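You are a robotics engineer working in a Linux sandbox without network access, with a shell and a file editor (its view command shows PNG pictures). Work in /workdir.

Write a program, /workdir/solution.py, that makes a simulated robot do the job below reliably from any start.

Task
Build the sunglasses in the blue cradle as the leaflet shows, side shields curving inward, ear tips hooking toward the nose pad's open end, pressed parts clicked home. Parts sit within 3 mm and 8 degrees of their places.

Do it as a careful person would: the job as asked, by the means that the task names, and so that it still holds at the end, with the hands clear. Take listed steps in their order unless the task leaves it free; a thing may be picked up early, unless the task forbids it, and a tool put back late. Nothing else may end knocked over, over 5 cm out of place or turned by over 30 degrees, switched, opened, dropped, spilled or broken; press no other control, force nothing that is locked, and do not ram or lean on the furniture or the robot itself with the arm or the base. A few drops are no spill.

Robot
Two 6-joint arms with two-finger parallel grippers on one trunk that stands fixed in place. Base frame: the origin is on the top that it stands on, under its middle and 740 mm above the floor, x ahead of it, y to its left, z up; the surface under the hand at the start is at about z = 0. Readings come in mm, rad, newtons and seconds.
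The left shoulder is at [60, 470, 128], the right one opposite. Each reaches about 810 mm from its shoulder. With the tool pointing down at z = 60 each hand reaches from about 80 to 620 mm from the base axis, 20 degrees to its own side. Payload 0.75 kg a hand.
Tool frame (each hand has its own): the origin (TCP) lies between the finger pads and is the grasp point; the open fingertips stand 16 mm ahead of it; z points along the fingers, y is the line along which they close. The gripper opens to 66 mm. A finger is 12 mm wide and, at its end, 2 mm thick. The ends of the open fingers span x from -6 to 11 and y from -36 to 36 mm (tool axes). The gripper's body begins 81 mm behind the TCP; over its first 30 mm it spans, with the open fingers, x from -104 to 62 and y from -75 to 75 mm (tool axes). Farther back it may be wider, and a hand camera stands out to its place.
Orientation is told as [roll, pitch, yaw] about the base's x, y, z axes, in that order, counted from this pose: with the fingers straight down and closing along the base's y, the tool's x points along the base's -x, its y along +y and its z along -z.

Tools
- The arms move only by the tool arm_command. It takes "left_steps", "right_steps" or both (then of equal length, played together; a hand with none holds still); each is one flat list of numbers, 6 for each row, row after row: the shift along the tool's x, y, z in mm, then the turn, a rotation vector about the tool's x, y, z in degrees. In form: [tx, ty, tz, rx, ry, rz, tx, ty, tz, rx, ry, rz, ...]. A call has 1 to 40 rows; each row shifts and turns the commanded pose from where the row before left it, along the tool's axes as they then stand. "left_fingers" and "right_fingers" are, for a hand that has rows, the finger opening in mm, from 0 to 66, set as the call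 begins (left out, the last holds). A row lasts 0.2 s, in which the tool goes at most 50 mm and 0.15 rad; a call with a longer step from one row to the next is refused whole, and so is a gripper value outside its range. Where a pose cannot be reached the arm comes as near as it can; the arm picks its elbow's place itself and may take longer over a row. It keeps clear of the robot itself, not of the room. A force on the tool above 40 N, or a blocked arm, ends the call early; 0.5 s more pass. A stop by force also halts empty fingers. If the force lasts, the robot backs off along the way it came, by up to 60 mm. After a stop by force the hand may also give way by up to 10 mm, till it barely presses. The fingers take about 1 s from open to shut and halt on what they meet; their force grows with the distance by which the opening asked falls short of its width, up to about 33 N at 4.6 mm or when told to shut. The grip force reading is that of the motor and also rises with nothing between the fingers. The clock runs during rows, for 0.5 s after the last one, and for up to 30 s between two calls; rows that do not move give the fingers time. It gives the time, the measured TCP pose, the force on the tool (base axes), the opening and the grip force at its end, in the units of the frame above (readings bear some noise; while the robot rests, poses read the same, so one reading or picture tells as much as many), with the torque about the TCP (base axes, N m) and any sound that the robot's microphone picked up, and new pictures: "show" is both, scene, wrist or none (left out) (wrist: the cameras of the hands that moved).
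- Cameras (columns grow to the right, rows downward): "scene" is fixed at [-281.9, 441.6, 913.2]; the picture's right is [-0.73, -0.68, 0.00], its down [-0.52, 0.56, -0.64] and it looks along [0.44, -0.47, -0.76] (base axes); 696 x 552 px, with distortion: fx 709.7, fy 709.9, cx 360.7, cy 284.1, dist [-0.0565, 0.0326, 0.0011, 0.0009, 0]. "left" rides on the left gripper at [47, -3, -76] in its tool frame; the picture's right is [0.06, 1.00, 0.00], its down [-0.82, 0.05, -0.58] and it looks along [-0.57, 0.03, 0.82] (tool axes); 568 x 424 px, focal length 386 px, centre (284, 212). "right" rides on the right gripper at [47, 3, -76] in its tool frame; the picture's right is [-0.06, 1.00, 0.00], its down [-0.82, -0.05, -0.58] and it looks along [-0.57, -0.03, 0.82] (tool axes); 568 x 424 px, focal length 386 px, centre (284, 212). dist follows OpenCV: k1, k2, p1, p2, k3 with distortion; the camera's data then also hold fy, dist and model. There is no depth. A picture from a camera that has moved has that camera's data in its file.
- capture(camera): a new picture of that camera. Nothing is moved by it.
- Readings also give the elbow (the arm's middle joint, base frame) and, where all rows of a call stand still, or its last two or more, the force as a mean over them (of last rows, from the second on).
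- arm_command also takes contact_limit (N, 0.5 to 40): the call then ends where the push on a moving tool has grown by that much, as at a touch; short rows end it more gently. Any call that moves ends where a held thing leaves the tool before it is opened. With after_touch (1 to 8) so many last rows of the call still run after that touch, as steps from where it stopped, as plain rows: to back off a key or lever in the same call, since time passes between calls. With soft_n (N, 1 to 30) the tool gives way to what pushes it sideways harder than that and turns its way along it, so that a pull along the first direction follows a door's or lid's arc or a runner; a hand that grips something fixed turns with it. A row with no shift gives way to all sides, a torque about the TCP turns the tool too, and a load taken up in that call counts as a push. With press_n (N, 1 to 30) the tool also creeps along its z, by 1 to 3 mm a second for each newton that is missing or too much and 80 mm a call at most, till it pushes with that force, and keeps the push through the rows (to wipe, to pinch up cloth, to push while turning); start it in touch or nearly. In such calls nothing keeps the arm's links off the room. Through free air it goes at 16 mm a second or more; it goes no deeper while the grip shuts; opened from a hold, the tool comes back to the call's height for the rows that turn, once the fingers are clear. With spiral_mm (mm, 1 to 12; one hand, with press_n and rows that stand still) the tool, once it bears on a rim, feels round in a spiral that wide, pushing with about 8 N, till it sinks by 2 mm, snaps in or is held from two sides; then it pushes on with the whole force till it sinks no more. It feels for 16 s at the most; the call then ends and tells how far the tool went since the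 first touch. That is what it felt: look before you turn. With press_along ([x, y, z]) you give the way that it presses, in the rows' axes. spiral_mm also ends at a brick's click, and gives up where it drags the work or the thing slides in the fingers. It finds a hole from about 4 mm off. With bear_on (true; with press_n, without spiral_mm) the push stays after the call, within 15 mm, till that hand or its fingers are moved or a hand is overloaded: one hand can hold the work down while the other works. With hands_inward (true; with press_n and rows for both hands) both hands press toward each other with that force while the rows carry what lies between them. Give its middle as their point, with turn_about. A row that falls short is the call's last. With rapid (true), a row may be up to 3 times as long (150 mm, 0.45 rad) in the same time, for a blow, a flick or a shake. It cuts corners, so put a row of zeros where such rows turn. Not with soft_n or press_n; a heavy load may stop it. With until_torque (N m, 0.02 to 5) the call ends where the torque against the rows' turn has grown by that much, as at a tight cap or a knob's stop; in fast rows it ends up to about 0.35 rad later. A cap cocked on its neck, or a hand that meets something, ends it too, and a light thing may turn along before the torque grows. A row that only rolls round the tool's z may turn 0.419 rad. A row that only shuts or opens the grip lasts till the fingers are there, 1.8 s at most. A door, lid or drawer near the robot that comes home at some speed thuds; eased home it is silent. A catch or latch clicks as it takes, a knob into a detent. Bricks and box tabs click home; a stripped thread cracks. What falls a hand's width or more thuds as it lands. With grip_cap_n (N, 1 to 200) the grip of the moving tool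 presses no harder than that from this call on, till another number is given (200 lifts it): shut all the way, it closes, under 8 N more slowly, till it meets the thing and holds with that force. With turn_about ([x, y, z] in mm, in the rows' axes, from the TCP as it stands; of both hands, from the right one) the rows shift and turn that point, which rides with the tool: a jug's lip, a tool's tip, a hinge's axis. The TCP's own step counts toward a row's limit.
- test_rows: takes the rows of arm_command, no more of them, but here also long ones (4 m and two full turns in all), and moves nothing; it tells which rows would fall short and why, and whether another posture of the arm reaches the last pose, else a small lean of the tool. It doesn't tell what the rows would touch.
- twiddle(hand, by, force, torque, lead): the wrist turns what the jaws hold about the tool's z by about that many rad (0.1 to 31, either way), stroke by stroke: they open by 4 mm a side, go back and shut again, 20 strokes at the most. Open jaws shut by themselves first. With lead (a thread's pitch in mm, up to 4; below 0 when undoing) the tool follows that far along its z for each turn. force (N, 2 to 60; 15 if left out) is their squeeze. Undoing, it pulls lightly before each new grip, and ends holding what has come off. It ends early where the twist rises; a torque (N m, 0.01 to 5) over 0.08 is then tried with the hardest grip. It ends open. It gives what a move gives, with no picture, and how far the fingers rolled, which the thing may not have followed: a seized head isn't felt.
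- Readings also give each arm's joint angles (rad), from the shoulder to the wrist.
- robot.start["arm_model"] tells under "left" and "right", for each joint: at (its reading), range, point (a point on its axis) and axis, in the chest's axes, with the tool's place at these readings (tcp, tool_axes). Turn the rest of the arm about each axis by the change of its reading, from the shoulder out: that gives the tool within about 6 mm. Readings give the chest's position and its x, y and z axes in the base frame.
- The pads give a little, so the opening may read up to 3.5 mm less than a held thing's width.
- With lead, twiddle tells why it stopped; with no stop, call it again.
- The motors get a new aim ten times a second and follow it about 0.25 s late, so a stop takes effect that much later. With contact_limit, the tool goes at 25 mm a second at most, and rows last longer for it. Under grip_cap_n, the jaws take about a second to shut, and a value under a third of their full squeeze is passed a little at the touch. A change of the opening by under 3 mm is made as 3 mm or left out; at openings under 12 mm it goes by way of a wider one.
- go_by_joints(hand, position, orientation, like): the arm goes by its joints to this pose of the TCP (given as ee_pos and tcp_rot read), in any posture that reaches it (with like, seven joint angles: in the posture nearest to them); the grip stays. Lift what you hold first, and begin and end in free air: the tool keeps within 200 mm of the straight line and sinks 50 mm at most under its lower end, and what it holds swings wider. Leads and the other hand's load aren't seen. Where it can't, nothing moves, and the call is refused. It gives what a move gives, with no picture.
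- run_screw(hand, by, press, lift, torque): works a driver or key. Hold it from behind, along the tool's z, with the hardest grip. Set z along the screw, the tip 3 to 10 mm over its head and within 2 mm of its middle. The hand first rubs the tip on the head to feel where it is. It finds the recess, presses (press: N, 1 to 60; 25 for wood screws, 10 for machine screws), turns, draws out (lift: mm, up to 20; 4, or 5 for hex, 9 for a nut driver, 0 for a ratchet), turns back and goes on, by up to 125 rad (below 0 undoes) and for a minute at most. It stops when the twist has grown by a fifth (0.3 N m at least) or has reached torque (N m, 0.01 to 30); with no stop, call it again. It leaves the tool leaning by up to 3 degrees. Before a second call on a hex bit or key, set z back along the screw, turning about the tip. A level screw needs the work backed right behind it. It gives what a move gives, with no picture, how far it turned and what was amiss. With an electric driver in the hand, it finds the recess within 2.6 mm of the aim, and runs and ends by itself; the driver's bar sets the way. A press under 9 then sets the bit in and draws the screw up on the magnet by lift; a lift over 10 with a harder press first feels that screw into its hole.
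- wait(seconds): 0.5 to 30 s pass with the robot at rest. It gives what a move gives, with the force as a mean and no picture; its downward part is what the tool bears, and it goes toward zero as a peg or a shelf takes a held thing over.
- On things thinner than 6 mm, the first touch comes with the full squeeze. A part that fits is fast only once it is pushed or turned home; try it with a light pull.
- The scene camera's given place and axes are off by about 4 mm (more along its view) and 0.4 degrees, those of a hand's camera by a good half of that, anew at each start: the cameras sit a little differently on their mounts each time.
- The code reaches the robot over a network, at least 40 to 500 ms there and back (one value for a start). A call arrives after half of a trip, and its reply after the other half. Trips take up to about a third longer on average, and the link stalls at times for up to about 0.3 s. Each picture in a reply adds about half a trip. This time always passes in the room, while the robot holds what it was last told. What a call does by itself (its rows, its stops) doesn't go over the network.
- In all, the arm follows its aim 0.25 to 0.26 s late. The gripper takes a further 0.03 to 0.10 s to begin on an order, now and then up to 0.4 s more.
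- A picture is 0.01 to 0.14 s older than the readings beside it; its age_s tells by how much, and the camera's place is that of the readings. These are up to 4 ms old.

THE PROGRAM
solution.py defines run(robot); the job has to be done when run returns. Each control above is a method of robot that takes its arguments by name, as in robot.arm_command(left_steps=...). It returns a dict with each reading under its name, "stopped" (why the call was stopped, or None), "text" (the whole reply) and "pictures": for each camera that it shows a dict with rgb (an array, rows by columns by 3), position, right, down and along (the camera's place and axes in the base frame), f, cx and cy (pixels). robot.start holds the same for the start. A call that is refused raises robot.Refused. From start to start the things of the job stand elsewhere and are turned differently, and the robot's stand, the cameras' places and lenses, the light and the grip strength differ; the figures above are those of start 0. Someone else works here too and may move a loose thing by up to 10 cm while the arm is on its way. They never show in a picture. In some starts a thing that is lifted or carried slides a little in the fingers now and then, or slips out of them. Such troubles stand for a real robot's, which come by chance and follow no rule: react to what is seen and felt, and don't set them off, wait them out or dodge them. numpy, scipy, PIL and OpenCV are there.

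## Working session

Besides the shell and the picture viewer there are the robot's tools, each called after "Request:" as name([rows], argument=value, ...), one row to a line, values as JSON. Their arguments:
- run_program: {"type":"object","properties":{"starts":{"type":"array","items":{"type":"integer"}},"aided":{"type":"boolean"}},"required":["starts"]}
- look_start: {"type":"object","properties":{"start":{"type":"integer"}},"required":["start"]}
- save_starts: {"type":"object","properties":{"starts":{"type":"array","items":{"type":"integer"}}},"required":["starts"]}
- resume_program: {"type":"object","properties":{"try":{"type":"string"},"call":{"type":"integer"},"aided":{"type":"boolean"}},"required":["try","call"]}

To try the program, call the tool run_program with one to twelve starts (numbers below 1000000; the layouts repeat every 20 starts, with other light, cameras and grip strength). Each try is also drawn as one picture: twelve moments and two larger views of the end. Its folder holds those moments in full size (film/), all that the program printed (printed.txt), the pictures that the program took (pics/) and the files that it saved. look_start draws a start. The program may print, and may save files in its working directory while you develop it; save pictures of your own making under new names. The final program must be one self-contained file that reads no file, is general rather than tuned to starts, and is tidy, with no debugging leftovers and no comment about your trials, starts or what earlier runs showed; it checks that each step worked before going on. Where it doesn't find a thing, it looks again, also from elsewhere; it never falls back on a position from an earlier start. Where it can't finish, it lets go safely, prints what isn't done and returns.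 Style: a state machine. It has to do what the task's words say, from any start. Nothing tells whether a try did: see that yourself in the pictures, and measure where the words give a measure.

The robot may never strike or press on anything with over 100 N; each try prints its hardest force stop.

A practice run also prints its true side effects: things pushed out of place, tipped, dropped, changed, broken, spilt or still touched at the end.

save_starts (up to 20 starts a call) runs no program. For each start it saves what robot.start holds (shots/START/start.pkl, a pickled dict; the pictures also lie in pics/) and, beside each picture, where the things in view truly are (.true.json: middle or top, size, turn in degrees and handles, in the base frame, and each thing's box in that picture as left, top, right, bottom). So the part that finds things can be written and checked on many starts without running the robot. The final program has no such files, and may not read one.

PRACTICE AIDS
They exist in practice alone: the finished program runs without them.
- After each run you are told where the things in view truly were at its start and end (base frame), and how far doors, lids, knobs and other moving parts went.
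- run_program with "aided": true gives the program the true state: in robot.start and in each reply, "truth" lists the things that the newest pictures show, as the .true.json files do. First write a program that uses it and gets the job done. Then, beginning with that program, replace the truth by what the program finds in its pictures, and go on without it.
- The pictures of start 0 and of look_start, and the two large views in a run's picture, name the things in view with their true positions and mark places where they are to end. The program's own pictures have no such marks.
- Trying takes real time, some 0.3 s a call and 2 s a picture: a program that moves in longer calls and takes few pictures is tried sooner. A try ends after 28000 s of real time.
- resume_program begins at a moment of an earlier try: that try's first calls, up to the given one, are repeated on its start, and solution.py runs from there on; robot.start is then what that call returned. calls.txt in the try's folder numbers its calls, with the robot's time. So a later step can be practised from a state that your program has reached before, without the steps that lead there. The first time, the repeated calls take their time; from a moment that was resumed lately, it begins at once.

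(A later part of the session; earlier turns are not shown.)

```bash
cd /workdir; ls; wc -l src/* dev/*; cat mk.sh; cat src/a_geometry.py
```

```text
__pycache__
dev
mk.sh
pics
runs
shots
solution.py
src
start0
  307 src/a_geometry.py
  373 src/b_vision.py
   50 src/c_fit.py
   91 src/d_arm.py
   72 dev/ba.py
  182 dev/ba_state.pkl
   18 dev/crop.py
   29 dev/e1.py
   17 dev/e2.py
   12 dev/e3.py
   45 dev/e4.py
   22 dev/e5.py
   32 dev/e6.py
  161 dev/eng0.py
   92 dev/exp_base.py
   50 dev/fing.py
   22 dev/grid.py
   64 dev/lib0.py
   16 dev/mont.py
   81 dev/par0.py
   13 dev/plot.py
 1749 total
cd /workdir; cat src/[a-d]_*.py dev/exp_base.py $1 > solution.py; python3 -m py_compile solution.py
"""Builds the sunglasses in the blue cradle.

Every thing is a small set of convex solids. The hand cameras track the edges of these
solids, which calibrates the arms and locates board, frame and parts. A state machine
then takes each part of the leaflet through find, pick, carry, fit and check.
Lengths are in mm and angles in rad; poses are 4 x 4 matrices.
"""
import itertools
from dataclasses import dataclass

import cv2
import numpy as np
from scipy.spatial import ConvexHull

X, Y, Z = np.eye(3)
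DEG = np.pi / 180


# ---------------------------------------------------------------- poses

def pose(rotation=None, position=(0, 0, 0)):
    m = np.eye(4)
    m[:3, 3] = position
    if rotation is not None:
        m[:3, :3] = rotation
    return m


def shift(*position):
    return pose(position=np.ravel(position))


def turn(vector):
    return cv2.Rodrigues(np.asarray(vector, float))[0]


def turn_vector(rotation):
    return cv2.Rodrigues(np.ascontiguousarray(rotation))[0].ravel()


def turn_between(a, b):
    """The smallest rotation that takes direction a to direction b."""
    axis = np.cross(a, b)
    if np.linalg.norm(axis) < 1e-6:
        axis = np.cross(a, X if abs(a[0]) < 0.9 else Y)
    return turn(unit(axis) * angle(a, b))


def inverse(m):
    return pose(m[:3, :3].T, -m[:3, :3].T @ m[:3, 3])


def apply(m, points):
    return np.asarray(points, float) @ m[:3, :3].T + m[:3, 3]


def from_twist(v):
    return pose(turn(v[3:]), v[:3])


def to_twist(m):
    return np.r_[m[:3, 3], turn_vector(m[:3, :3])]


def turned_about(point, vector):
    return shift(point) @ pose(turn(vector)) @ shift(-np.asarray(point, float))


def blend(a, b, share):
    return a @ from_twist(share * to_twist(inverse(a) @ b))


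def unit(v):
    return np.asarray(v, float) / np.linalg.norm(v)


def angle(a, b):
    return np.arccos(np.clip(unit(a) @ unit(b), -1, 1))


def size(v):
    return float(np.linalg.norm(v))


# ---------------------------------------------------------------- shapes

COLOURS = dict(
    white=(225, 222, 220), cradle=(60, 85, 125), mat=(170, 170, 172), wood=(175, 125, 75),
    table=(160, 105, 62), black=(30, 30, 32), robot=(48, 48, 52), red=(205, 55, 55),
    blue=(45, 85, 175), green=(60, 160, 80), yellow=(190, 160, 35), orange=(200, 95, 30),
    brown=(75, 48, 30))
MATERIALS = list(COLOURS)
PALETTE = np.array(list(COLOURS.values()), float)


def rectangle(x0, x1, y0, y1, z):
    return np.array([[x0, y0, z], [x1, y0, z], [x1, y1, z], [x0, y1, z]], float)


def centred(half_x, half_y, z, x=0, y=0):
    return rectangle(x - half_x, x + half_x, y - half_y, y + half_y, z)


def upright(x, y0, y1, z0, z1):
    return np.array([[x, y0, z0], [x, y1, z0], [x, y1, z1], [x, y0, z1]], float)


def loft(first, second, material, edges='fsj'):
    """A convex solid between two outlines; edges names those that show: of the first
    outline, of the second, and those that join the two."""
    return np.vstack([first, second]), material, edges


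def box(x0, x1, y0, y1, z0, z1, material, edges='fsj'):
    return loft(rectangle(x0, x1, y0, y1, z0), rectangle(x0, x1, y0, y1, z1), material, edges)


def tube(outer0, outer1, inner0, inner1, material):
    def wall(outer, inner, k):
        return np.array([outer[k], outer[k - 1], inner[k - 1], inner[k]])
    return [loft(wall(outer0, inner0, k), wall(outer1, inner1, k), material) for k in range(4)]


def ring(y, profile, material, count=28):
    r, z = np.array(profile, float).T
    cuts = [np.c_[r * np.cos(a), y + r * np.sin(a), z] for a in np.linspace(0, 2 * np.pi, count + 1)]
    return [loft(a, b, material, 'j') for a, b in zip(cuts, cuts[1:])]


def disc(x, y, radius, z0, z1, material, edges='fs', count=40):
    a = np.arange(count) * 2 * np.pi / count
    rims = [np.c_[x + radius * np.cos(a), y + radius * np.sin(a), np.full(count, z)] for z in (z0, z1)]
    return loft(*rims, material, edges)


class Shape:
    """Convex solids, with their face planes and with samples along their visible edges."""

    def __init__(self, solids, spacing=1.5):
        self.corners = [corners for corners, _, _ in solids]
        self.materials = [MATERIALS.index(material) for _, material, _ in solids]
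        self.vertices = np.vstack(self.corners)
        self.centres = np.array([c.mean(0) for c in self.corners])
        self.radii = np.array([np.linalg.norm(c - c.mean(0), axis=1).max() for c in self.corners])
        self.planes = [np.unique(ConvexHull(c).equations.round(6), axis=0) for c in self.corners]
        self.middle = (self.vertices.min(0) + self.vertices.max(0)) / 2
        self.radius = np.linalg.norm(self.vertices - self.middle, axis=1).max()
        samples = [np.zeros((0, 6))]
        for corners, _, edges in solids:
            n = len(corners) // 2
            pairs = dict(f=[(k, (k + 1) % n) for k in range(n)],
                         s=[(n + k, n + (k + 1) % n) for k in range(n)],
                         j=[(k, n + k) for k in range(n)])
            for i, j in itertools.chain(*(pairs[kind] for kind in edges)):
                run = corners[j] - corners[i]
                if size(run) > 0.8:
                    count = int(np.clip(round(size(run) / spacing), 1, 40))
                    shares = (np.arange(count)[:, None] + 0.5) / count
                    samples.append(np.c_[corners[i] + shares * run, np.tile(unit(run), (count, 1))])
        self.points, self.tangents = np.hsplit(np.vstack(samples), 2)

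    def distance(self, points):
        """A lower bound on each point's distance from the shape, below 0 inside it."""
        return np.min([(points @ p[:, :3].T + p[:, 3]).max(1) for p in self.planes], axis=0)


# The board's and the frame's origin is on the table, under the middle of the frame.
BOARD_TOP = 9.0
BOARD_X, BOARD_Y = (-120, 80), (-250, 250)
RIM_Y, SOCKET_X, SOCKET_Y, STUD_X = 34.0, 4.0, 66.0, 7.5
HOLDER_X, HOLDER_Y, PEG_Y, PEDESTAL_X, PEDESTAL_Y = 35.0, 135.0, 205.0, -75.0, 130.0


def board_shape():
    solids = [box(*BOARD_X, *BOARD_Y, 0, 8.5, 'wood', ''),
              box(-119.2, 79.2, -249.2, 249.2, 8.5, BOARD_TOP, 'mat', 's'),
              box(-37.3, 37.3, -82.3, 82.3, BOARD_TOP, 17, 'cradle'),
              box(-108, -64.2, -17, 17, BOARD_TOP, 14.3, 'wood'),
              box(-80, -76, -2, 2, 14.3, 19.5, 'wood', '')]
    for s in (-1, 1):
        solids += [box(u * 27.2, u * 35, s * 22, s * 46, 17, 21, 'cradle', '') for u in (-1, 1)]
        solids += [box(-8, 16, s * 72.7, s * 80, 17, 21, 'cradle', ''),
                   disc(PEDESTAL_X, s * PEDESTAL_Y, 13, BOARD_TOP, 21, 'mat', '', 12),
                   loft(*(centred(11.8, 11.8, z, HOLDER_X, s * PEG_Y) for z in (BOARD_TOP, 14.7)), 'wood'),
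                   loft(*(centred(2.8, 1.3, z, HOLDER_X, s * PEG_Y) for z in (14.7, 25)), 'wood', '')]
        solids += tube(*(centred(a, b, z, HOLDER_X, s * HOLDER_Y)
                         for a, b in ((15, 11), (7.7, 4.1)) for z in (BOARD_TOP, 33)), 'wood')
    return Shape(solids, 2.5)


def frame_shape():
    solids = [box(2, 13, -12, 12, 17, 23.3, 'white'),
              loft(centred(2.4, 2.4, 23.3, STUD_X), centred(2.4, 2.4, 27.2, STUD_X), 'white'),
              loft(centred(2.4, 2.4, 27.2, STUD_X), centred(1.8, 1.8, 29.7, STUD_X), 'white', 's')]
    for s in (-1, 1):
        def cut(a, b, z):
            return centred(a, b, z, SOCKET_X, s * 66.15)
        solids += ring(s * RIM_Y, [(18.75, 17), (21.45, 17), (21.45, 20.3), (18.75, 20.3)], 'white')
        solids += ring(s * RIM_Y, [(21.45, 17), (26.5, 17), (26.5, 23.5), (22.8, 23.5), (21.45, 21.2)], 'white')
        solids += tube(cut(9.05, 5.7, 17), cut(9.05, 5.7, 28.2), cut(4.2, 2.25, 17), cut(4.2, 2.25, 28.2), 'white')
        solids += tube(cut(9.05, 5.7, 28.2), cut(9.05, 5.7, 30), cut(4.2, 2.25, 28.2), cut(5.2, 3.2, 30), 'white')
        solids += [box(-4, 12, s * 56, s * 61, 17, 21, 'white', '')]
    return Shape(solids, 2.0)


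# A part's origin is the middle of its lower end, and its axes are those of its place.
def lens_shape():
    return Shape([disc(0, 0, 21, 0, 4, 'brown')])


def nose_shape():
    solids = tube(*(centred(half, half, z) for half in (6.05, 2.9) for z in (0, 7)), 'orange')
    solids += [loft(centred(6.05, 6.05, 7), centred(6.05, 6.05, 11), 'orange')]
    solids += [loft(upright(-6, s * 2.2, s * 6, 1.1, 11), upright(-23.4, s * 8, s * 11, 1.1, 11), 'orange', 'sj')
               for s in (-1, 1)]
    return Shape(solids, 1.0)


def temple_shape(colour):
    return Shape([loft(centred(4, 2, 0), centred(4, 2, 10), colour),
                  loft(centred(5.8, 2.25, 10), centred(5.8, 2.25, 76.5), colour),
                  loft(centred(5.8, 2.25, 76.5), centred(4.1, 1.65, 85.5), colour, 'sj'),
                  loft(centred(3.05, 1.4, 85.5), centred(3.05, 1.4, 100), colour, 'j'),
                  loft(centred(3.05, 1.4, 100), centred(2.4, 1.0, 101), colour, 's')])


def shield_shape():
    solids = tube(*(centred(a, b, z) for a, b in ((9.25, 5.55), (6.9, 3.35)) for z in (0, 22)), 'black')
    for s in (-1, 1):
        root, bend, end = (upright(s * 9.25, -1.45, 1.45, 0, 21.9), upright(s * 17, 2, 4.9, 0, 18.85),
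                           upright(s * 24.5, 9.5, 12.3, 0, 8.8))
        solids += [loft(root, bend, 'black', 'j'), loft(bend, end, 'black', 'sj')]
    return Shape(solids)


def tip_shape(colour):
    cuts = [centred(6.45, 4.5, 0), centred(6.45, 4.5, 15), rectangle(-6.7, 4.7, -3.9, 3.9, 26),
            rectangle(-12.5, -1.8, -3.3, 3.3, 37), rectangle(-23, -15.3, -2.7, 2.7, 48)]
    return Shape([loft(a, b, colour) for a, b in zip(cuts, cuts[1:])])


FINGERTIP = np.array([3.4, 0, 15.7])        # middle of the line between the tips, tool frame


def finger_shape(side):
    def cut(back, thickness):
        return rectangle(-1.55 - 0.355 * back, 8.4 + 0.21 * back, side * (0.098 * back - 0.1),
                         side * thickness, FINGERTIP[2] - back)
    a = np.arange(8) * np.pi / 4
    bulge = [np.c_[21 + 10 * np.cos(a), np.full(8, side * y), 10 * np.sin(a) - 53] for y in (6.5, 27)]
    return Shape([loft(cut(0, 1.55), cut(35, 15.7), 'robot', 'fj'), loft(cut(35, 15.7), cut(55, 26), 'robot', ''),
                  loft(cut(55, 26), cut(76, 28), 'robot', ''), loft(*bulge, 'robot', ''),
                  box(-18, 24, side * 7, side * 28, -82, -58, 'robot', '')], 1.0)


BOARD, FRAME = board_shape(), frame_shape()
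TABLE = Shape([box(-150, 800, -700, 700, -30, 0, 'table', '')])
TRUNK = Shape([disc(0, 0, 48, 0, 62, 'robot', '', 12), disc(0, 0, 27, 62, 600, 'robot', '', 12)])
FINGERS = {side: finger_shape(side) for side in (-1, 1)}
GRIPPER = Shape([box(-22, 24, -75, 75, -108, -81, 'robot'), box(-48, 26, -28, 28, -215, -108, 'robot'),
                 box(24, 62, -12, 12, -94, -66, 'robot'), box(-106, -48, -24, 24, -152, -102, 'robot')], 8.0)


# ---------------------------------------------------------------- arm geometry

UPPER_ARM, FOREARM, HAND_LENGTH = np.array([59.55, 0, 300]), 300.0, 199.7
JOINT_LOW = np.array([-2.9, -1.0, 0.33, -2.9, 0.25, -2.9])
JOINT_HIGH = np.array([2.9, 1.17, 2.7, 2.9, 2.12, 2.9])
TOOL_DOWN = np.diag([-1.0, 1.0, -1.0])


def tool_rotation(yaw, pitch=0.0):
    return turn(yaw * Z) @ turn(pitch * Y) @ TOOL_DOWN


def forward(side, q):
    """Tool pose from joint angles; side is 1 for the left arm and -1 for the right."""
    upper = turn(q[0] * Z) @ turn(q[1] * Y)
    fore = upper @ turn(q[2] * Y)
    tool = fore @ turn(q[3] * Z) @ turn(q[4] * Y) @ turn(q[5] * Z)
    return pose(tool, shoulder(side) + upper @ UPPER_ARM + FOREARM * fore[:, 2] + HAND_LENGTH * tool[:, 2])


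def backward(side, tool):
    """Joint angles for a tool pose; beyond its reach the arm comes out straight."""
    wrist = tool[:3, 3] - HAND_LENGTH * tool[:3, 2] - shoulder(side)
    upper, lean = size(UPPER_ARM), np.arctan2(UPPER_ARM[0], UPPER_ARM[2])
    bend = np.arccos(np.clip((wrist @ wrist - upper ** 2 - FOREARM ** 2) / (2 * upper * FOREARM), -1, 1))
    waist = np.arctan2(wrist[1], wrist[0])
    lift = (np.arctan2(size(wrist[:2]), wrist[2]) - lean
            - np.arctan2(FOREARM * np.sin(bend), upper + FOREARM * np.cos(bend)))
    m = (turn(waist * Z) @ turn((lift + bend + lean) * Y)).T @ tool[:3, :3]
    return np.array([waist, lift, bend + lean, np.arctan2(m[1, 2], m[0, 2]),
                     np.arccos(np.clip(m[2, 2], -1, 1)), np.arctan2(m[2, 1], -m[2, 0])])


def shoulder(side):
    return np.array([60.0, 470.0 * side, 128.0])


def camera_mount(side):
    along = unit([-0.5742, 0.0343 * side, 0.818])
    down = unit(np.cross(along, [0.06 * side, 1, 0]))
    return pose(np.c_[np.cross(down, along), down, along], (47.15, -2.75 * side, -76.35))


MOUNTS = {side: camera_mount(side) for side in (-1, 1)}
```

```bash
cd /workdir; cat src/b_vision.py; cat src/c_fit.py
```

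```text
# ---------------------------------------------------------------- pictures and edges

def cast(scene, rays):
    """What each camera ray meets first in a list of (shape, pose in the camera):
    its depth, the index in the list, the material and the surface normal."""
    depth, normal = np.full(len(rays), 1e4), np.zeros((len(rays), 3))
    body, material = np.full(len(rays), -1), np.full(len(rays), -1)
    directions = rays / np.linalg.norm(rays, axis=1, keepdims=True)
    for index, (shape, placed) in enumerate(scene):
        origin, local = inverse(placed)[:3, 3], rays @ placed[:3, :3]
        centres = apply(placed, shape.centres)
        near = (directions @ centres.T) ** 2 >= (centres ** 2).sum(1) - shape.radii ** 2
        for solid in np.nonzero(near.any(0))[0]:
            chosen, planes = np.nonzero(near[:, solid])[0], shape.planes[solid]
            slope = local[chosen] @ planes[:, :3].T
            slope[np.abs(slope) < 1e-12] = 1e-12
            reach = -(planes[:, :3] @ origin + planes[:, 3]) / slope
            entries = np.where(slope < 0, reach, -1e9)
            enter, leave = entries.max(1), np.where(slope > 0, reach, 1e9).min(1)
            hit = (enter <= leave) & (enter > 0) & (enter < depth[chosen])
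            met = chosen[hit]
            depth[met], body[met], material[met] = enter[hit], index, shape.materials[solid]
            normal[met] = planes[entries[hit].argmax(1), :3] @ placed[:3, :3].T
    return depth, body, material, normal


@dataclass
class Edges:
    """Visible edge samples of a shape: points in its frame, their normals in the picture,
    and the materials to either side."""
    points: np.ndarray
    normals: np.ndarray
    materials: np.ndarray

    def where(self, chosen):
        return Edges(self.points[chosen], self.normals[chosen], self.materials[chosen])

    @property
    def outline(self):
        return self.materials[:, 0] != self.materials[:, 1]


class Picture:
    """A hand camera's picture, with the readings of that hand."""

    def __init__(self, data, side, reading, gap):
        self.rgb = np.asarray(data['rgb'])[..., :3]
        self.smooth = cv2.GaussianBlur(np.sqrt(self.rgb.astype(np.float32)), (0, 0), 0.7)
        self.height, self.width = self.rgb.shape[:2]
        self.focal, self.centre = data['f'], np.array([data['cx'], data['cy']]) - 0.5
        self.side, self.reading, self.gap = side, reading, gap
        self.tool = self.camera = None

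    def project(self, points):
        return points[:, :2] / np.maximum(points[:, 2:], 1) * self.focal + self.centre

    def rays(self, pixels):
        return np.c_[(np.asarray(pixels) - self.centre) / self.focal, np.ones(len(pixels))]

    def contains(self, pixels, border=4):
        return ((pixels > border) & (pixels < (self.width - 1 - border, self.height - 1 - border))).all(1)

    def edges(self, scene, index):
        shape, placed = scene[index]
        points = apply(placed, shape.points)
        pixels = self.project(points)
        along = self.project(points + 0.1 * shape.tangents @ placed[:3, :3].T) - pixels
        length = np.linalg.norm(along, axis=1)
        seen = (points[:, 2] > 15) & self.contains(pixels) & (length * points[:, 2] > 0.025 * self.focal)
        own, depth, pixels = shape.points[seen], points[seen, 2], pixels[seen]
        normals = along[seen] @ [[0, 1], [-1, 0]] / length[seen, None]
        probes = np.vstack([pixels + offset * normals for offset in (-0.3, 0.3, -2, 2)])
        met, body, material, facing = (a.reshape(4, len(own), *a.shape[1:]) for a in cast(scene, self.rays(probes)))
        visible = ((np.abs(met[:2] - depth) < 1.2) & (body[:2] == index)).any(0) & (met[:2].min(0) > depth - 1.2)
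        marked = (material[0] != material[1]) | ((facing[0] * facing[1]).sum(1) < 0.8) | (np.abs(met[0] - met[1]) > 3)
        clean = (material[:2] == material[2:]).all(0)
        return Edges(own, normals, material[:2].T).where(visible & marked & clean)

    def contrasts(self, edges):
        """The direction in colour of the step across each edge; zero where that is not known."""
        step = np.sqrt(PALETTE[edges.materials[:, 1]]) - np.sqrt(PALETTE[edges.materials[:, 0]])
        length = np.linalg.norm(step, axis=1, keepdims=True)
        known = (length > 1.5) & (edges.materials >= 0).all(1, keepdims=True)
        return known * step / np.maximum(length, 1e-6)

    def match(self, edges, placed, radius):
        """How far along its normal the picture shows each edge, and how clearly (0 to 1)."""
        count = len(edges.points)
        if not count:
            return np.zeros(0), np.zeros(0)
        pixels, normals = self.project(apply(placed, edges.points)), edges.normals
        steps = np.arange(-radius - 1, radius + 1.01, 0.5)
        profile = 0
        for aside in (-1, 0, 1):
            grid = (pixels + aside * normals @ [[0, 1], [-1, 0]])[:, None] + steps[:, None] * normals[:, None]
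            profile = profile + cv2.remap(self.smooth, grid.astype(np.float32), None, cv2.INTER_LINEAR,
                                          borderMode=cv2.BORDER_REPLICATE) / 3
        slope, steps = profile[:, 2:] - profile[:, :-2], steps[1:-1]
        strength, contrast = np.linalg.norm(slope, axis=2), self.contrasts(edges)
        agrees = ((slope * contrast[:, None]).sum(2) > 0.3 * strength) | ~contrast.any(1)[:, None]
        peak = np.pad((strength[:, 1:-1] >= strength[:, :-2]) & (strength[:, 1:-1] > strength[:, 2:]), ((0, 0), (1, 1)))
        merit = peak * agrees * np.sqrt(strength) * np.exp(-0.5 * (steps / (0.8 * radius)) ** 2)
        rows, best = np.arange(count), np.clip(merit.argmax(1), 1, len(steps) - 2)
        before, top, after = (strength[rows, best + k] for k in (-1, 0, 1))
        fine = np.clip(0.5 * (before - after) / np.minimum(before - 2 * top + after, -1e-6), -0.5, 0.5)
        return steps[best] + 0.5 * fine, (merit[rows, best] > 0) * np.clip((top - 0.08) / 0.6, 0, 1)

    def equations(self, edges, placed, radius, samples=50):
        """Normal equations for the twist, in the shape's own frame, that lays its edges on the picture's.
        Neighbouring samples err alike, so all together count as no more than so many samples."""
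        if radius > 3:
            edges = edges.where(edges.outline)
        offsets, clarity = self.match(edges, placed, radius)
        points = apply(placed, edges.points)
        gradient = np.c_[edges.normals, -(edges.normals * points[:, :2]).sum(1) / points[:, 2]]
        gradient = (gradient * self.focal / points[:, 2:]) @ placed[:3, :3]
        jacobian = np.c_[gradient, np.cross(edges.points, gradient)]
        weight = clarity ** 2 / (1 + (3 * offsets / radius) ** 2) * np.where(edges.outline, 1, 0.4)
        weight *= min(1, samples / max(weight.sum(), 1)) / (0.25 * radius) ** 2
        return jacobian.T @ (weight[:, None] * jacobian), jacobian.T @ (weight * offsets)

    def agreement(self, edges, placed, within=1.0):
        """For each edge sample, whether the picture shows it in its place."""
        offsets, clarity = self.match(edges, placed, 2)
        return (np.abs(offsets) < within) & (clarity > 0.1)

    def best_offset(self, edges, placed, reach, turns=(0,), scales=(1,)):
        """Searches the picture for an outline; gives the pixels where its samples fit best."""
        contrast = self.contrasts(edges).astype(np.float32)
        pixels = self.project(apply(placed, edges.points))
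        slack, half = 20, int(reach) // 2
        border = 2 * (half + slack) + 2
        blurred = cv2.GaussianBlur(self.smooth, (0, 0), 2.0)
        dx, dy = (np.pad(cv2.Sobel(blurred, cv2.CV_32F, *order) / 8, ((border, border), (border, border), (0, 0)))
                  [::2, ::2] for order in ((1, 0), (0, 1)))
        useful = np.nonzero(contrast.any(1))[0]
        useful = useful[np.unique(np.round(pixels[useful] / 5), axis=0, return_index=True)[1]]
        if len(useful) < 6:
            return pixels
        maps = []
        for k in useful:
            u, v = np.round((pixels[k] + border) / 2).astype(int)
            window = np.s_[v - half - slack:v + half + slack + 1, u - half - slack:u + half + slack + 1]
            maps.append(np.clip((dx[window] * edges.normals[k, 0] + dy[window] * edges.normals[k, 1]) @ contrast[k],
                                -0.15, 0.35))
        middle, best = pixels[useful].mean(0), (-np.inf, pixels)
        for rotation, scale in itertools.product(turns, scales):
            moved = (pixels - middle) @ turn(rotation * Z)[:2, :2].T * scale + middle
            starts = np.clip(np.round((moved - pixels)[useful] / 2).astype(int), -slack, slack) + slack
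            total = sum(m[v:v + 2 * half + 1, u:u + 2 * half + 1] for m, (u, v) in zip(maps, starts))
            if total.max() > best[0]:
                row, column = np.unravel_index(total.argmax(), total.shape)
                best = total.max(), moved + 2 * (np.array([column, row]) - half)
        return best[1]

    def point_equations(self, own, placed, pixels, spread):
        """Normal equations for the twist that brings a shape's points to the given pixels."""
        points = apply(placed, own)
        matrix, vector = np.zeros((6, 6)), np.zeros(6)
        for axis in (0, 1):
            gradient = np.c_[np.tile(np.eye(2)[axis], (len(own), 1)), -points[:, axis] / points[:, 2]]
            gradient = (gradient * self.focal / points[:, 2:]) @ placed[:3, :3]
            jacobian = np.c_[gradient, np.cross(own, gradient)]
            matrix += jacobian.T @ jacobian
            vector += jacobian.T @ (pixels - self.project(points))[:, axis]
        return matrix / (len(own) * spread ** 2), vector / (len(own) * spread ** 2)

    def silhouette(self, scene, scale=1.0, corner=(0, 0), extent=None):
        """The pixels that a scene covers, in a window of the picture drawn at a scale."""
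        width, height = extent or (self.width, self.height)
        mask = np.zeros((height, width), np.uint8)
        for shape, placed in scene:
            for corners in shape.corners:
                points = apply(placed, corners)
                front, behind = points[points[:, 2] >= 5], points[points[:, 2] < 5]
                if len(front):
                    cuts = [a + (b - a) * (a[2] - 5) / (a[2] - b[2]) for a in front for b in behind]
                    pixels = (self.project(np.vstack([front, *cuts])) - corner + 0.5) * scale - 0.5
                    hull = cv2.convexHull(np.round(pixels * 8).astype(np.int32))
                    cv2.fillConvexPoly(mask, hull, 1, shift=3)
        return mask > 0


def fingers_at(tool, gap):
    return [(FINGERS[side], tool @ shift(0, side * gap / 2, 0)) for side in (-1, 1)]


def seen_from(camera, scene):
    view = inverse(camera)
    return [(shape, view @ placed) for shape, placed in scene]


# ---------------------------------------------------------------- calibration

class Calibration:
    """A Kalman filter over what the readings do not tell: for each arm the zeros of its joints,
    the seat of its camera and the play that is left, and the places of board and frame."""
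    JOINTS, SEAT, PLAY = ({1: slice(k, k + 6), -1: slice(k + 18, k + 24)} for k in (0, 6, 12))
    BOARD, FRAME = slice(36, 42), slice(42, 48)
    PLAY_SPREAD = np.array([0.4, 0.4, 0.4, 0.004, 0.004, 0.003])

    def __init__(self):
        arm = np.r_[0.025, 0.02, 0.02, 0.05, 0.04, 0.04, 1.5, 1.5, 2.2, [0.005] * 3, self.PLAY_SPREAD]
        spread = np.r_[arm, arm, 50, 50, 0.2, 1e-4, 1e-4, 0.2, 0.3, 0.3, 0.05, 1e-4, 1e-4, 0.005]
        self.state, self.covariance = np.zeros(48), np.diag(spread ** 2)
        self.origin = np.eye(4)
        self.posture = {}

    def tool(self, side, reading, state=None):
        """Where the tool truly is at a reading."""
        state = self.state if state is None else state
        return forward(side, backward(side, reading) + state[self.JOINTS[side]]) @ from_twist(state[self.PLAY[side]])

    def joints(self, side, tool):
        """The joint readings at which the tool truly has this pose."""
        return backward(side, tool @ inverse(from_twist(self.state[self.PLAY[side]]))) - self.state[self.JOINTS[side]]

    def mount(self, side, state=None):
        return MOUNTS[side] @ from_twist((self.state if state is None else state)[self.SEAT[side]])

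    def board(self, state=None):
        return self.origin @ from_twist((self.state if state is None else state)[self.BOARD])

    def frame(self, state=None):
        return self.board(state) @ from_twist((self.state if state is None else state)[self.FRAME])

    def loosen(self, block, spread):
        self.covariance[block, block] += np.diag(np.square(spread))

    def after_contact(self, slide=1.0):
        """A push may have shifted the board on the table and the frame in its cradle."""
        self.loosen(self.BOARD, [slide, slide, 0, 0, 0, slide / 200])
        self.loosen(self.FRAME, [0.3, 0.3, 0, 0, 0, 0.004])

    def moved(self, side, reading):
        """The play found in one posture says less about another, the more the two differ."""
        joints, block = backward(side, reading), self.PLAY[side]
        kept = 0.9 * np.exp(-size(joints - self.posture.get(side, joints)) / 0.5)
        self.posture[side] = joints
        self.state[block] *= kept
        self.covariance[block] *= kept
        self.covariance[:, block] *= kept
        self.loosen(block, self.PLAY_SPREAD * np.sqrt(1 - kept ** 2))

    def in_camera(self, picture, state):
        """The poses of board, frame and tool in a picture's camera."""
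        hand = inverse(self.mount(picture.side, state))
        view = hand @ inverse(self.tool(picture.side, picture.reading, state))
        return dict(board=view @ self.board(state), frame=view @ self.frame(state), hand=hand)

    def jacobians(self, picture, state):
        at = self.in_camera(picture, state)
        result = {name: np.zeros((6, 48)) for name in at}
        for k in np.r_[self.JOINTS[picture.side], self.SEAT[picture.side], self.PLAY[picture.side], 36:48]:
            nudged = self.in_camera(picture, state + 1e-4 * np.eye(48)[k])
            for name in at:
                result[name][:, k] = to_twist(inverse(at[name]) @ nudged[name]) / 1e-4
        return result

    def solve(self, state, jacobians, equations):
        """One Gauss-Newton step from state, for equations given as (carrier, matrix, vector)."""
        information = np.linalg.inv(self.covariance)
        vector = information @ (self.state - state)
        for name, matrix, part in equations:
            information = information + jacobians[name].T @ matrix @ jacobians[name]
            vector = vector + jacobians[name].T @ part
        covariance = np.linalg.inv(information)
        return state + covariance @ vector, (covariance + covariance.T) / 2

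    def see_fingers(self, picture):
        """Finds the camera's seat from the outline of the open fingers."""
        state = self.state
        jacobians = self.jacobians(picture, state)
        for radius in (0, 6, 4, 3, 2, 2):
            hand = self.in_camera(picture, state)['hand']
            scene = fingers_at(hand, picture.gap)
            found = [picture.edges(scene, k) for k in (0, 1)]
            edges = Edges(np.vstack([e.points + [0, s * picture.gap / 2, 0] for e, s in zip(found, (-1, 1))]),
                          np.vstack([e.normals for e in found]), np.vstack([e.materials for e in found]))
            edges = edges.where(edges.outline)
            edges.materials[edges.materials < 0] = MATERIALS.index('mat')
            if radius:
                equations = picture.equations(edges, hand, radius, 20)
            else:
                pixels = picture.best_offset(edges, hand, 24, scales=(0.96, 0.98, 1, 1.02, 1.04))
                equations = picture.point_equations(edges.points, hand, pixels, 1.0)
            state, covariance = self.solve(state, jacobians, [('hand', *equations)])
        fits = picture.agreement(edges, self.in_camera(picture, state)['hand']).mean() > 0.7
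        if fits:
            self.state, self.covariance = state, covariance
        return fits

    def fit_board(self, picture, occluders, search):
        """Fits the edges of board and frame, first searching so many pixels around. Gives the share
        of their outline that then agrees, its number of samples, the state and the covariance."""
        state, names = self.state, ('board', 'frame')
        for radius in ((0, 8, 6, 4, 3, 2, 2) if search else (5, 3, 2, 2)):
            at = self.in_camera(picture, state)
            if radius not in (2, 4, 6):
                tool = self.tool(picture.side, picture.reading, state)
                scene = [(BOARD, at['board']), (FRAME, at['frame']), *fingers_at(at['hand'], picture.gap),
                         *seen_from(tool @ inverse(at['hand']), [(TABLE, np.eye(4)), (TRUNK, np.eye(4)),
                                                                 *occluders(tool, self.board(state))])]
                edges = {name: picture.edges(scene, k) for k, name in enumerate(names)}
                jacobians = self.jacobians(picture, state)
                if sum(e.outline.sum() for e in edges.values()) < 20:
                    return 0.0, 0, self.state, self.covariance
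            if radius:
                equations = [(name, *picture.equations(edges[name], at[name], radius)) for name in names]
            else:
                both = Edges(*(np.vstack([getattr(e, field) for e in edges.values()])
                               for field in ('points', 'normals', 'materials')))
                pixels = picture.best_offset(both, at['board'], search, np.arange(-4, 5, 2) * DEG * search / 50,
                                             1 + np.array([-0.04, 0, 0.04]) * search / 50)
                equations = [('board', *picture.point_equations(both.points, at['board'], pixels, 1.0))]
            state, covariance = self.solve(state, jacobians, equations)
        at = self.in_camera(picture, state)
        agreed = np.hstack([picture.agreement(e.where(e.outline), at[name]) for name, e in edges.items()])
        return agreed.mean(), len(agreed), state, covariance

    def see_board(self, picture, occluders, search=0):
        """Takes a picture into the filter and notes its camera's pose; tells whether the board was seen."""
        self.moved(picture.side, picture.reading)
        share, count, state, covariance = self.fit_board(picture, occluders, search)
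        if count and share < 0.7 and not search:
            before = self.covariance.copy()
            self.after_contact(5.0)
            wider = self.fit_board(picture, occluders, 30)
            self.covariance = before
            if wider[0] > share + 0.15:
                share, count, state, covariance = wider
        if share > 0.55:
            self.state, self.covariance = state, covariance
        picture.share = share
        picture.tool = self.tool(picture.side, picture.reading)
        picture.camera = picture.tool @ self.mount(picture.side)
        return share > 0.55


def board_guesses(picture, camera):
    """Likely poses of the board in a picture taken from above, the best first."""
    cell, reach = 4.0, 140
    height, radius = 14.0, 70
    grid = (np.arange(2 * reach + 1) - reach) * cell
    below = camera[:3, 3] + camera[:3, 2] * (height - camera[2, 3]) / camera[2, 2]
    plane = np.stack([*np.meshgrid(grid + below[0], grid + below[1]), np.full((len(grid),) * 2, height)], axis=-1)
    pixels = picture.project(apply(inverse(camera), plane.reshape(-1, 3))).reshape(len(grid), -1, 2).astype(np.float32)
    free = ~picture.silhouette(fingers_at(inverse(MOUNTS[picture.side]), picture.gap - 6))
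    valid = cv2.remap(free.astype(np.float32), pixels, None, cv2.INTER_NEAREST)

    def features(rgb, weight):
        logs = np.log(rgb.astype(np.float32) + 10)
        both = np.dstack([logs[..., 1], 2 * (logs[..., 2] - logs[..., 0])]) * weight[..., None]
        mean = cv2.GaussianBlur(both, (0, 0), 6) / (cv2.GaussianBlur(weight, (0, 0), 6)[..., None] + 1e-3)
        return np.clip(both - mean * weight[..., None], -0.4, 0.4)

    seen = features(cv2.remap(cv2.GaussianBlur(picture.rgb, (0, 0), 1.5), pixels, None, cv2.INTER_LINEAR), valid)
    grid = (np.arange(2 * radius + 1) - radius) * cell
    u, v = np.meshgrid(grid, grid)
    above = pose(TOOL_DOWN, (0, 0, 3000))
    rays = np.c_[-u.ravel() / 3000, v.ravel() / 3000, np.ones(u.size)]
    material = cast(seen_from(above, [(shape, np.eye(4)) for shape in (BOARD, FRAME, TABLE)]), rays)[2]
    model = features(PALETTE[np.where(material < 0, MATERIALS.index('table'), material)].reshape(*u.shape, 3),
                     np.ones(u.shape, np.float32))
    guesses = []
    for yaw in np.arange(0, 360, 5):
        template = cv2.warpAffine(model, cv2.getRotationMatrix2D((radius, radius), -float(yaw), 1), u.shape)
        _, score, _, (column, row) = cv2.minMaxLoc(cv2.matchTemplate(seen, template, cv2.TM_CCORR))
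        middle = plane[row + radius, column + radius]
        guesses.append((score, pose(turn(yaw * DEG * Z), (*middle[:2], 0))))
    return [placed for _, placed in sorted(guesses, key=lambda guess: -guess[0])]


# ---------------------------------------------------------------- parts in pictures

@dataclass
class View:
    """A picture, its camera's pose, and the other things that may show in it."""
    picture: Picture
    camera: np.ndarray
    others: list

    def edges(self, shape, placed):
        scene = seen_from(self.camera, [(shape, placed), *self.others])
        return self.picture.edges(scene, 0), scene[0][1]


def stiffness(spread, axes=np.eye(4)):
    """Information on a part's twist, from spreads along other axes (their pose in the part)."""
    back = inverse(axes)
    carry = np.kron(np.eye(2), back[:3, :3])
    carry[:3, 3:] = np.cross(back[:3, 3], back[:3, :3].T).T
    return carry.T @ np.diag(1 / np.square(spread)) @ carry


def refine(shape, guess, information, views, radii=(6, 4, 3, 2, 2), search=0, start=None):
    """Fits a shape's edges to the views, held near a guess by its information."""
    placed = guess if start is None else start
    for radius in ((0, *radii) if search else radii):
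        matrix, vector = information.copy(), -information @ to_twist(inverse(guess) @ placed)
        for view in views:
            edges, seen = view.edges(shape, placed)
            if len(edges.points) < 4:
                continue
            if radius:
                more = view.picture.equations(edges, seen, radius)
            else:
                pixels = view.picture.best_offset(edges, seen, search, np.arange(-6, 7, 3) * DEG)
                more = view.picture.point_equations(edges.points, seen, pixels, 1.0)
            matrix, vector = matrix + more[0], vector + more[1]
        placed = placed @ from_twist(np.linalg.solve(matrix, vector))
    return placed


def agreement(shape, placed, views, within=1.0):
    """The share of a shape's outline that the views show in its place, and the number of samples."""
    agreed = []
    for view in views:
        edges, seen = view.edges(shape, placed)
        agreed += list(view.picture.agreement(edges.where(edges.outline), seen, within))
    return (np.mean(agreed) if agreed else 0.0), len(agreed)
```

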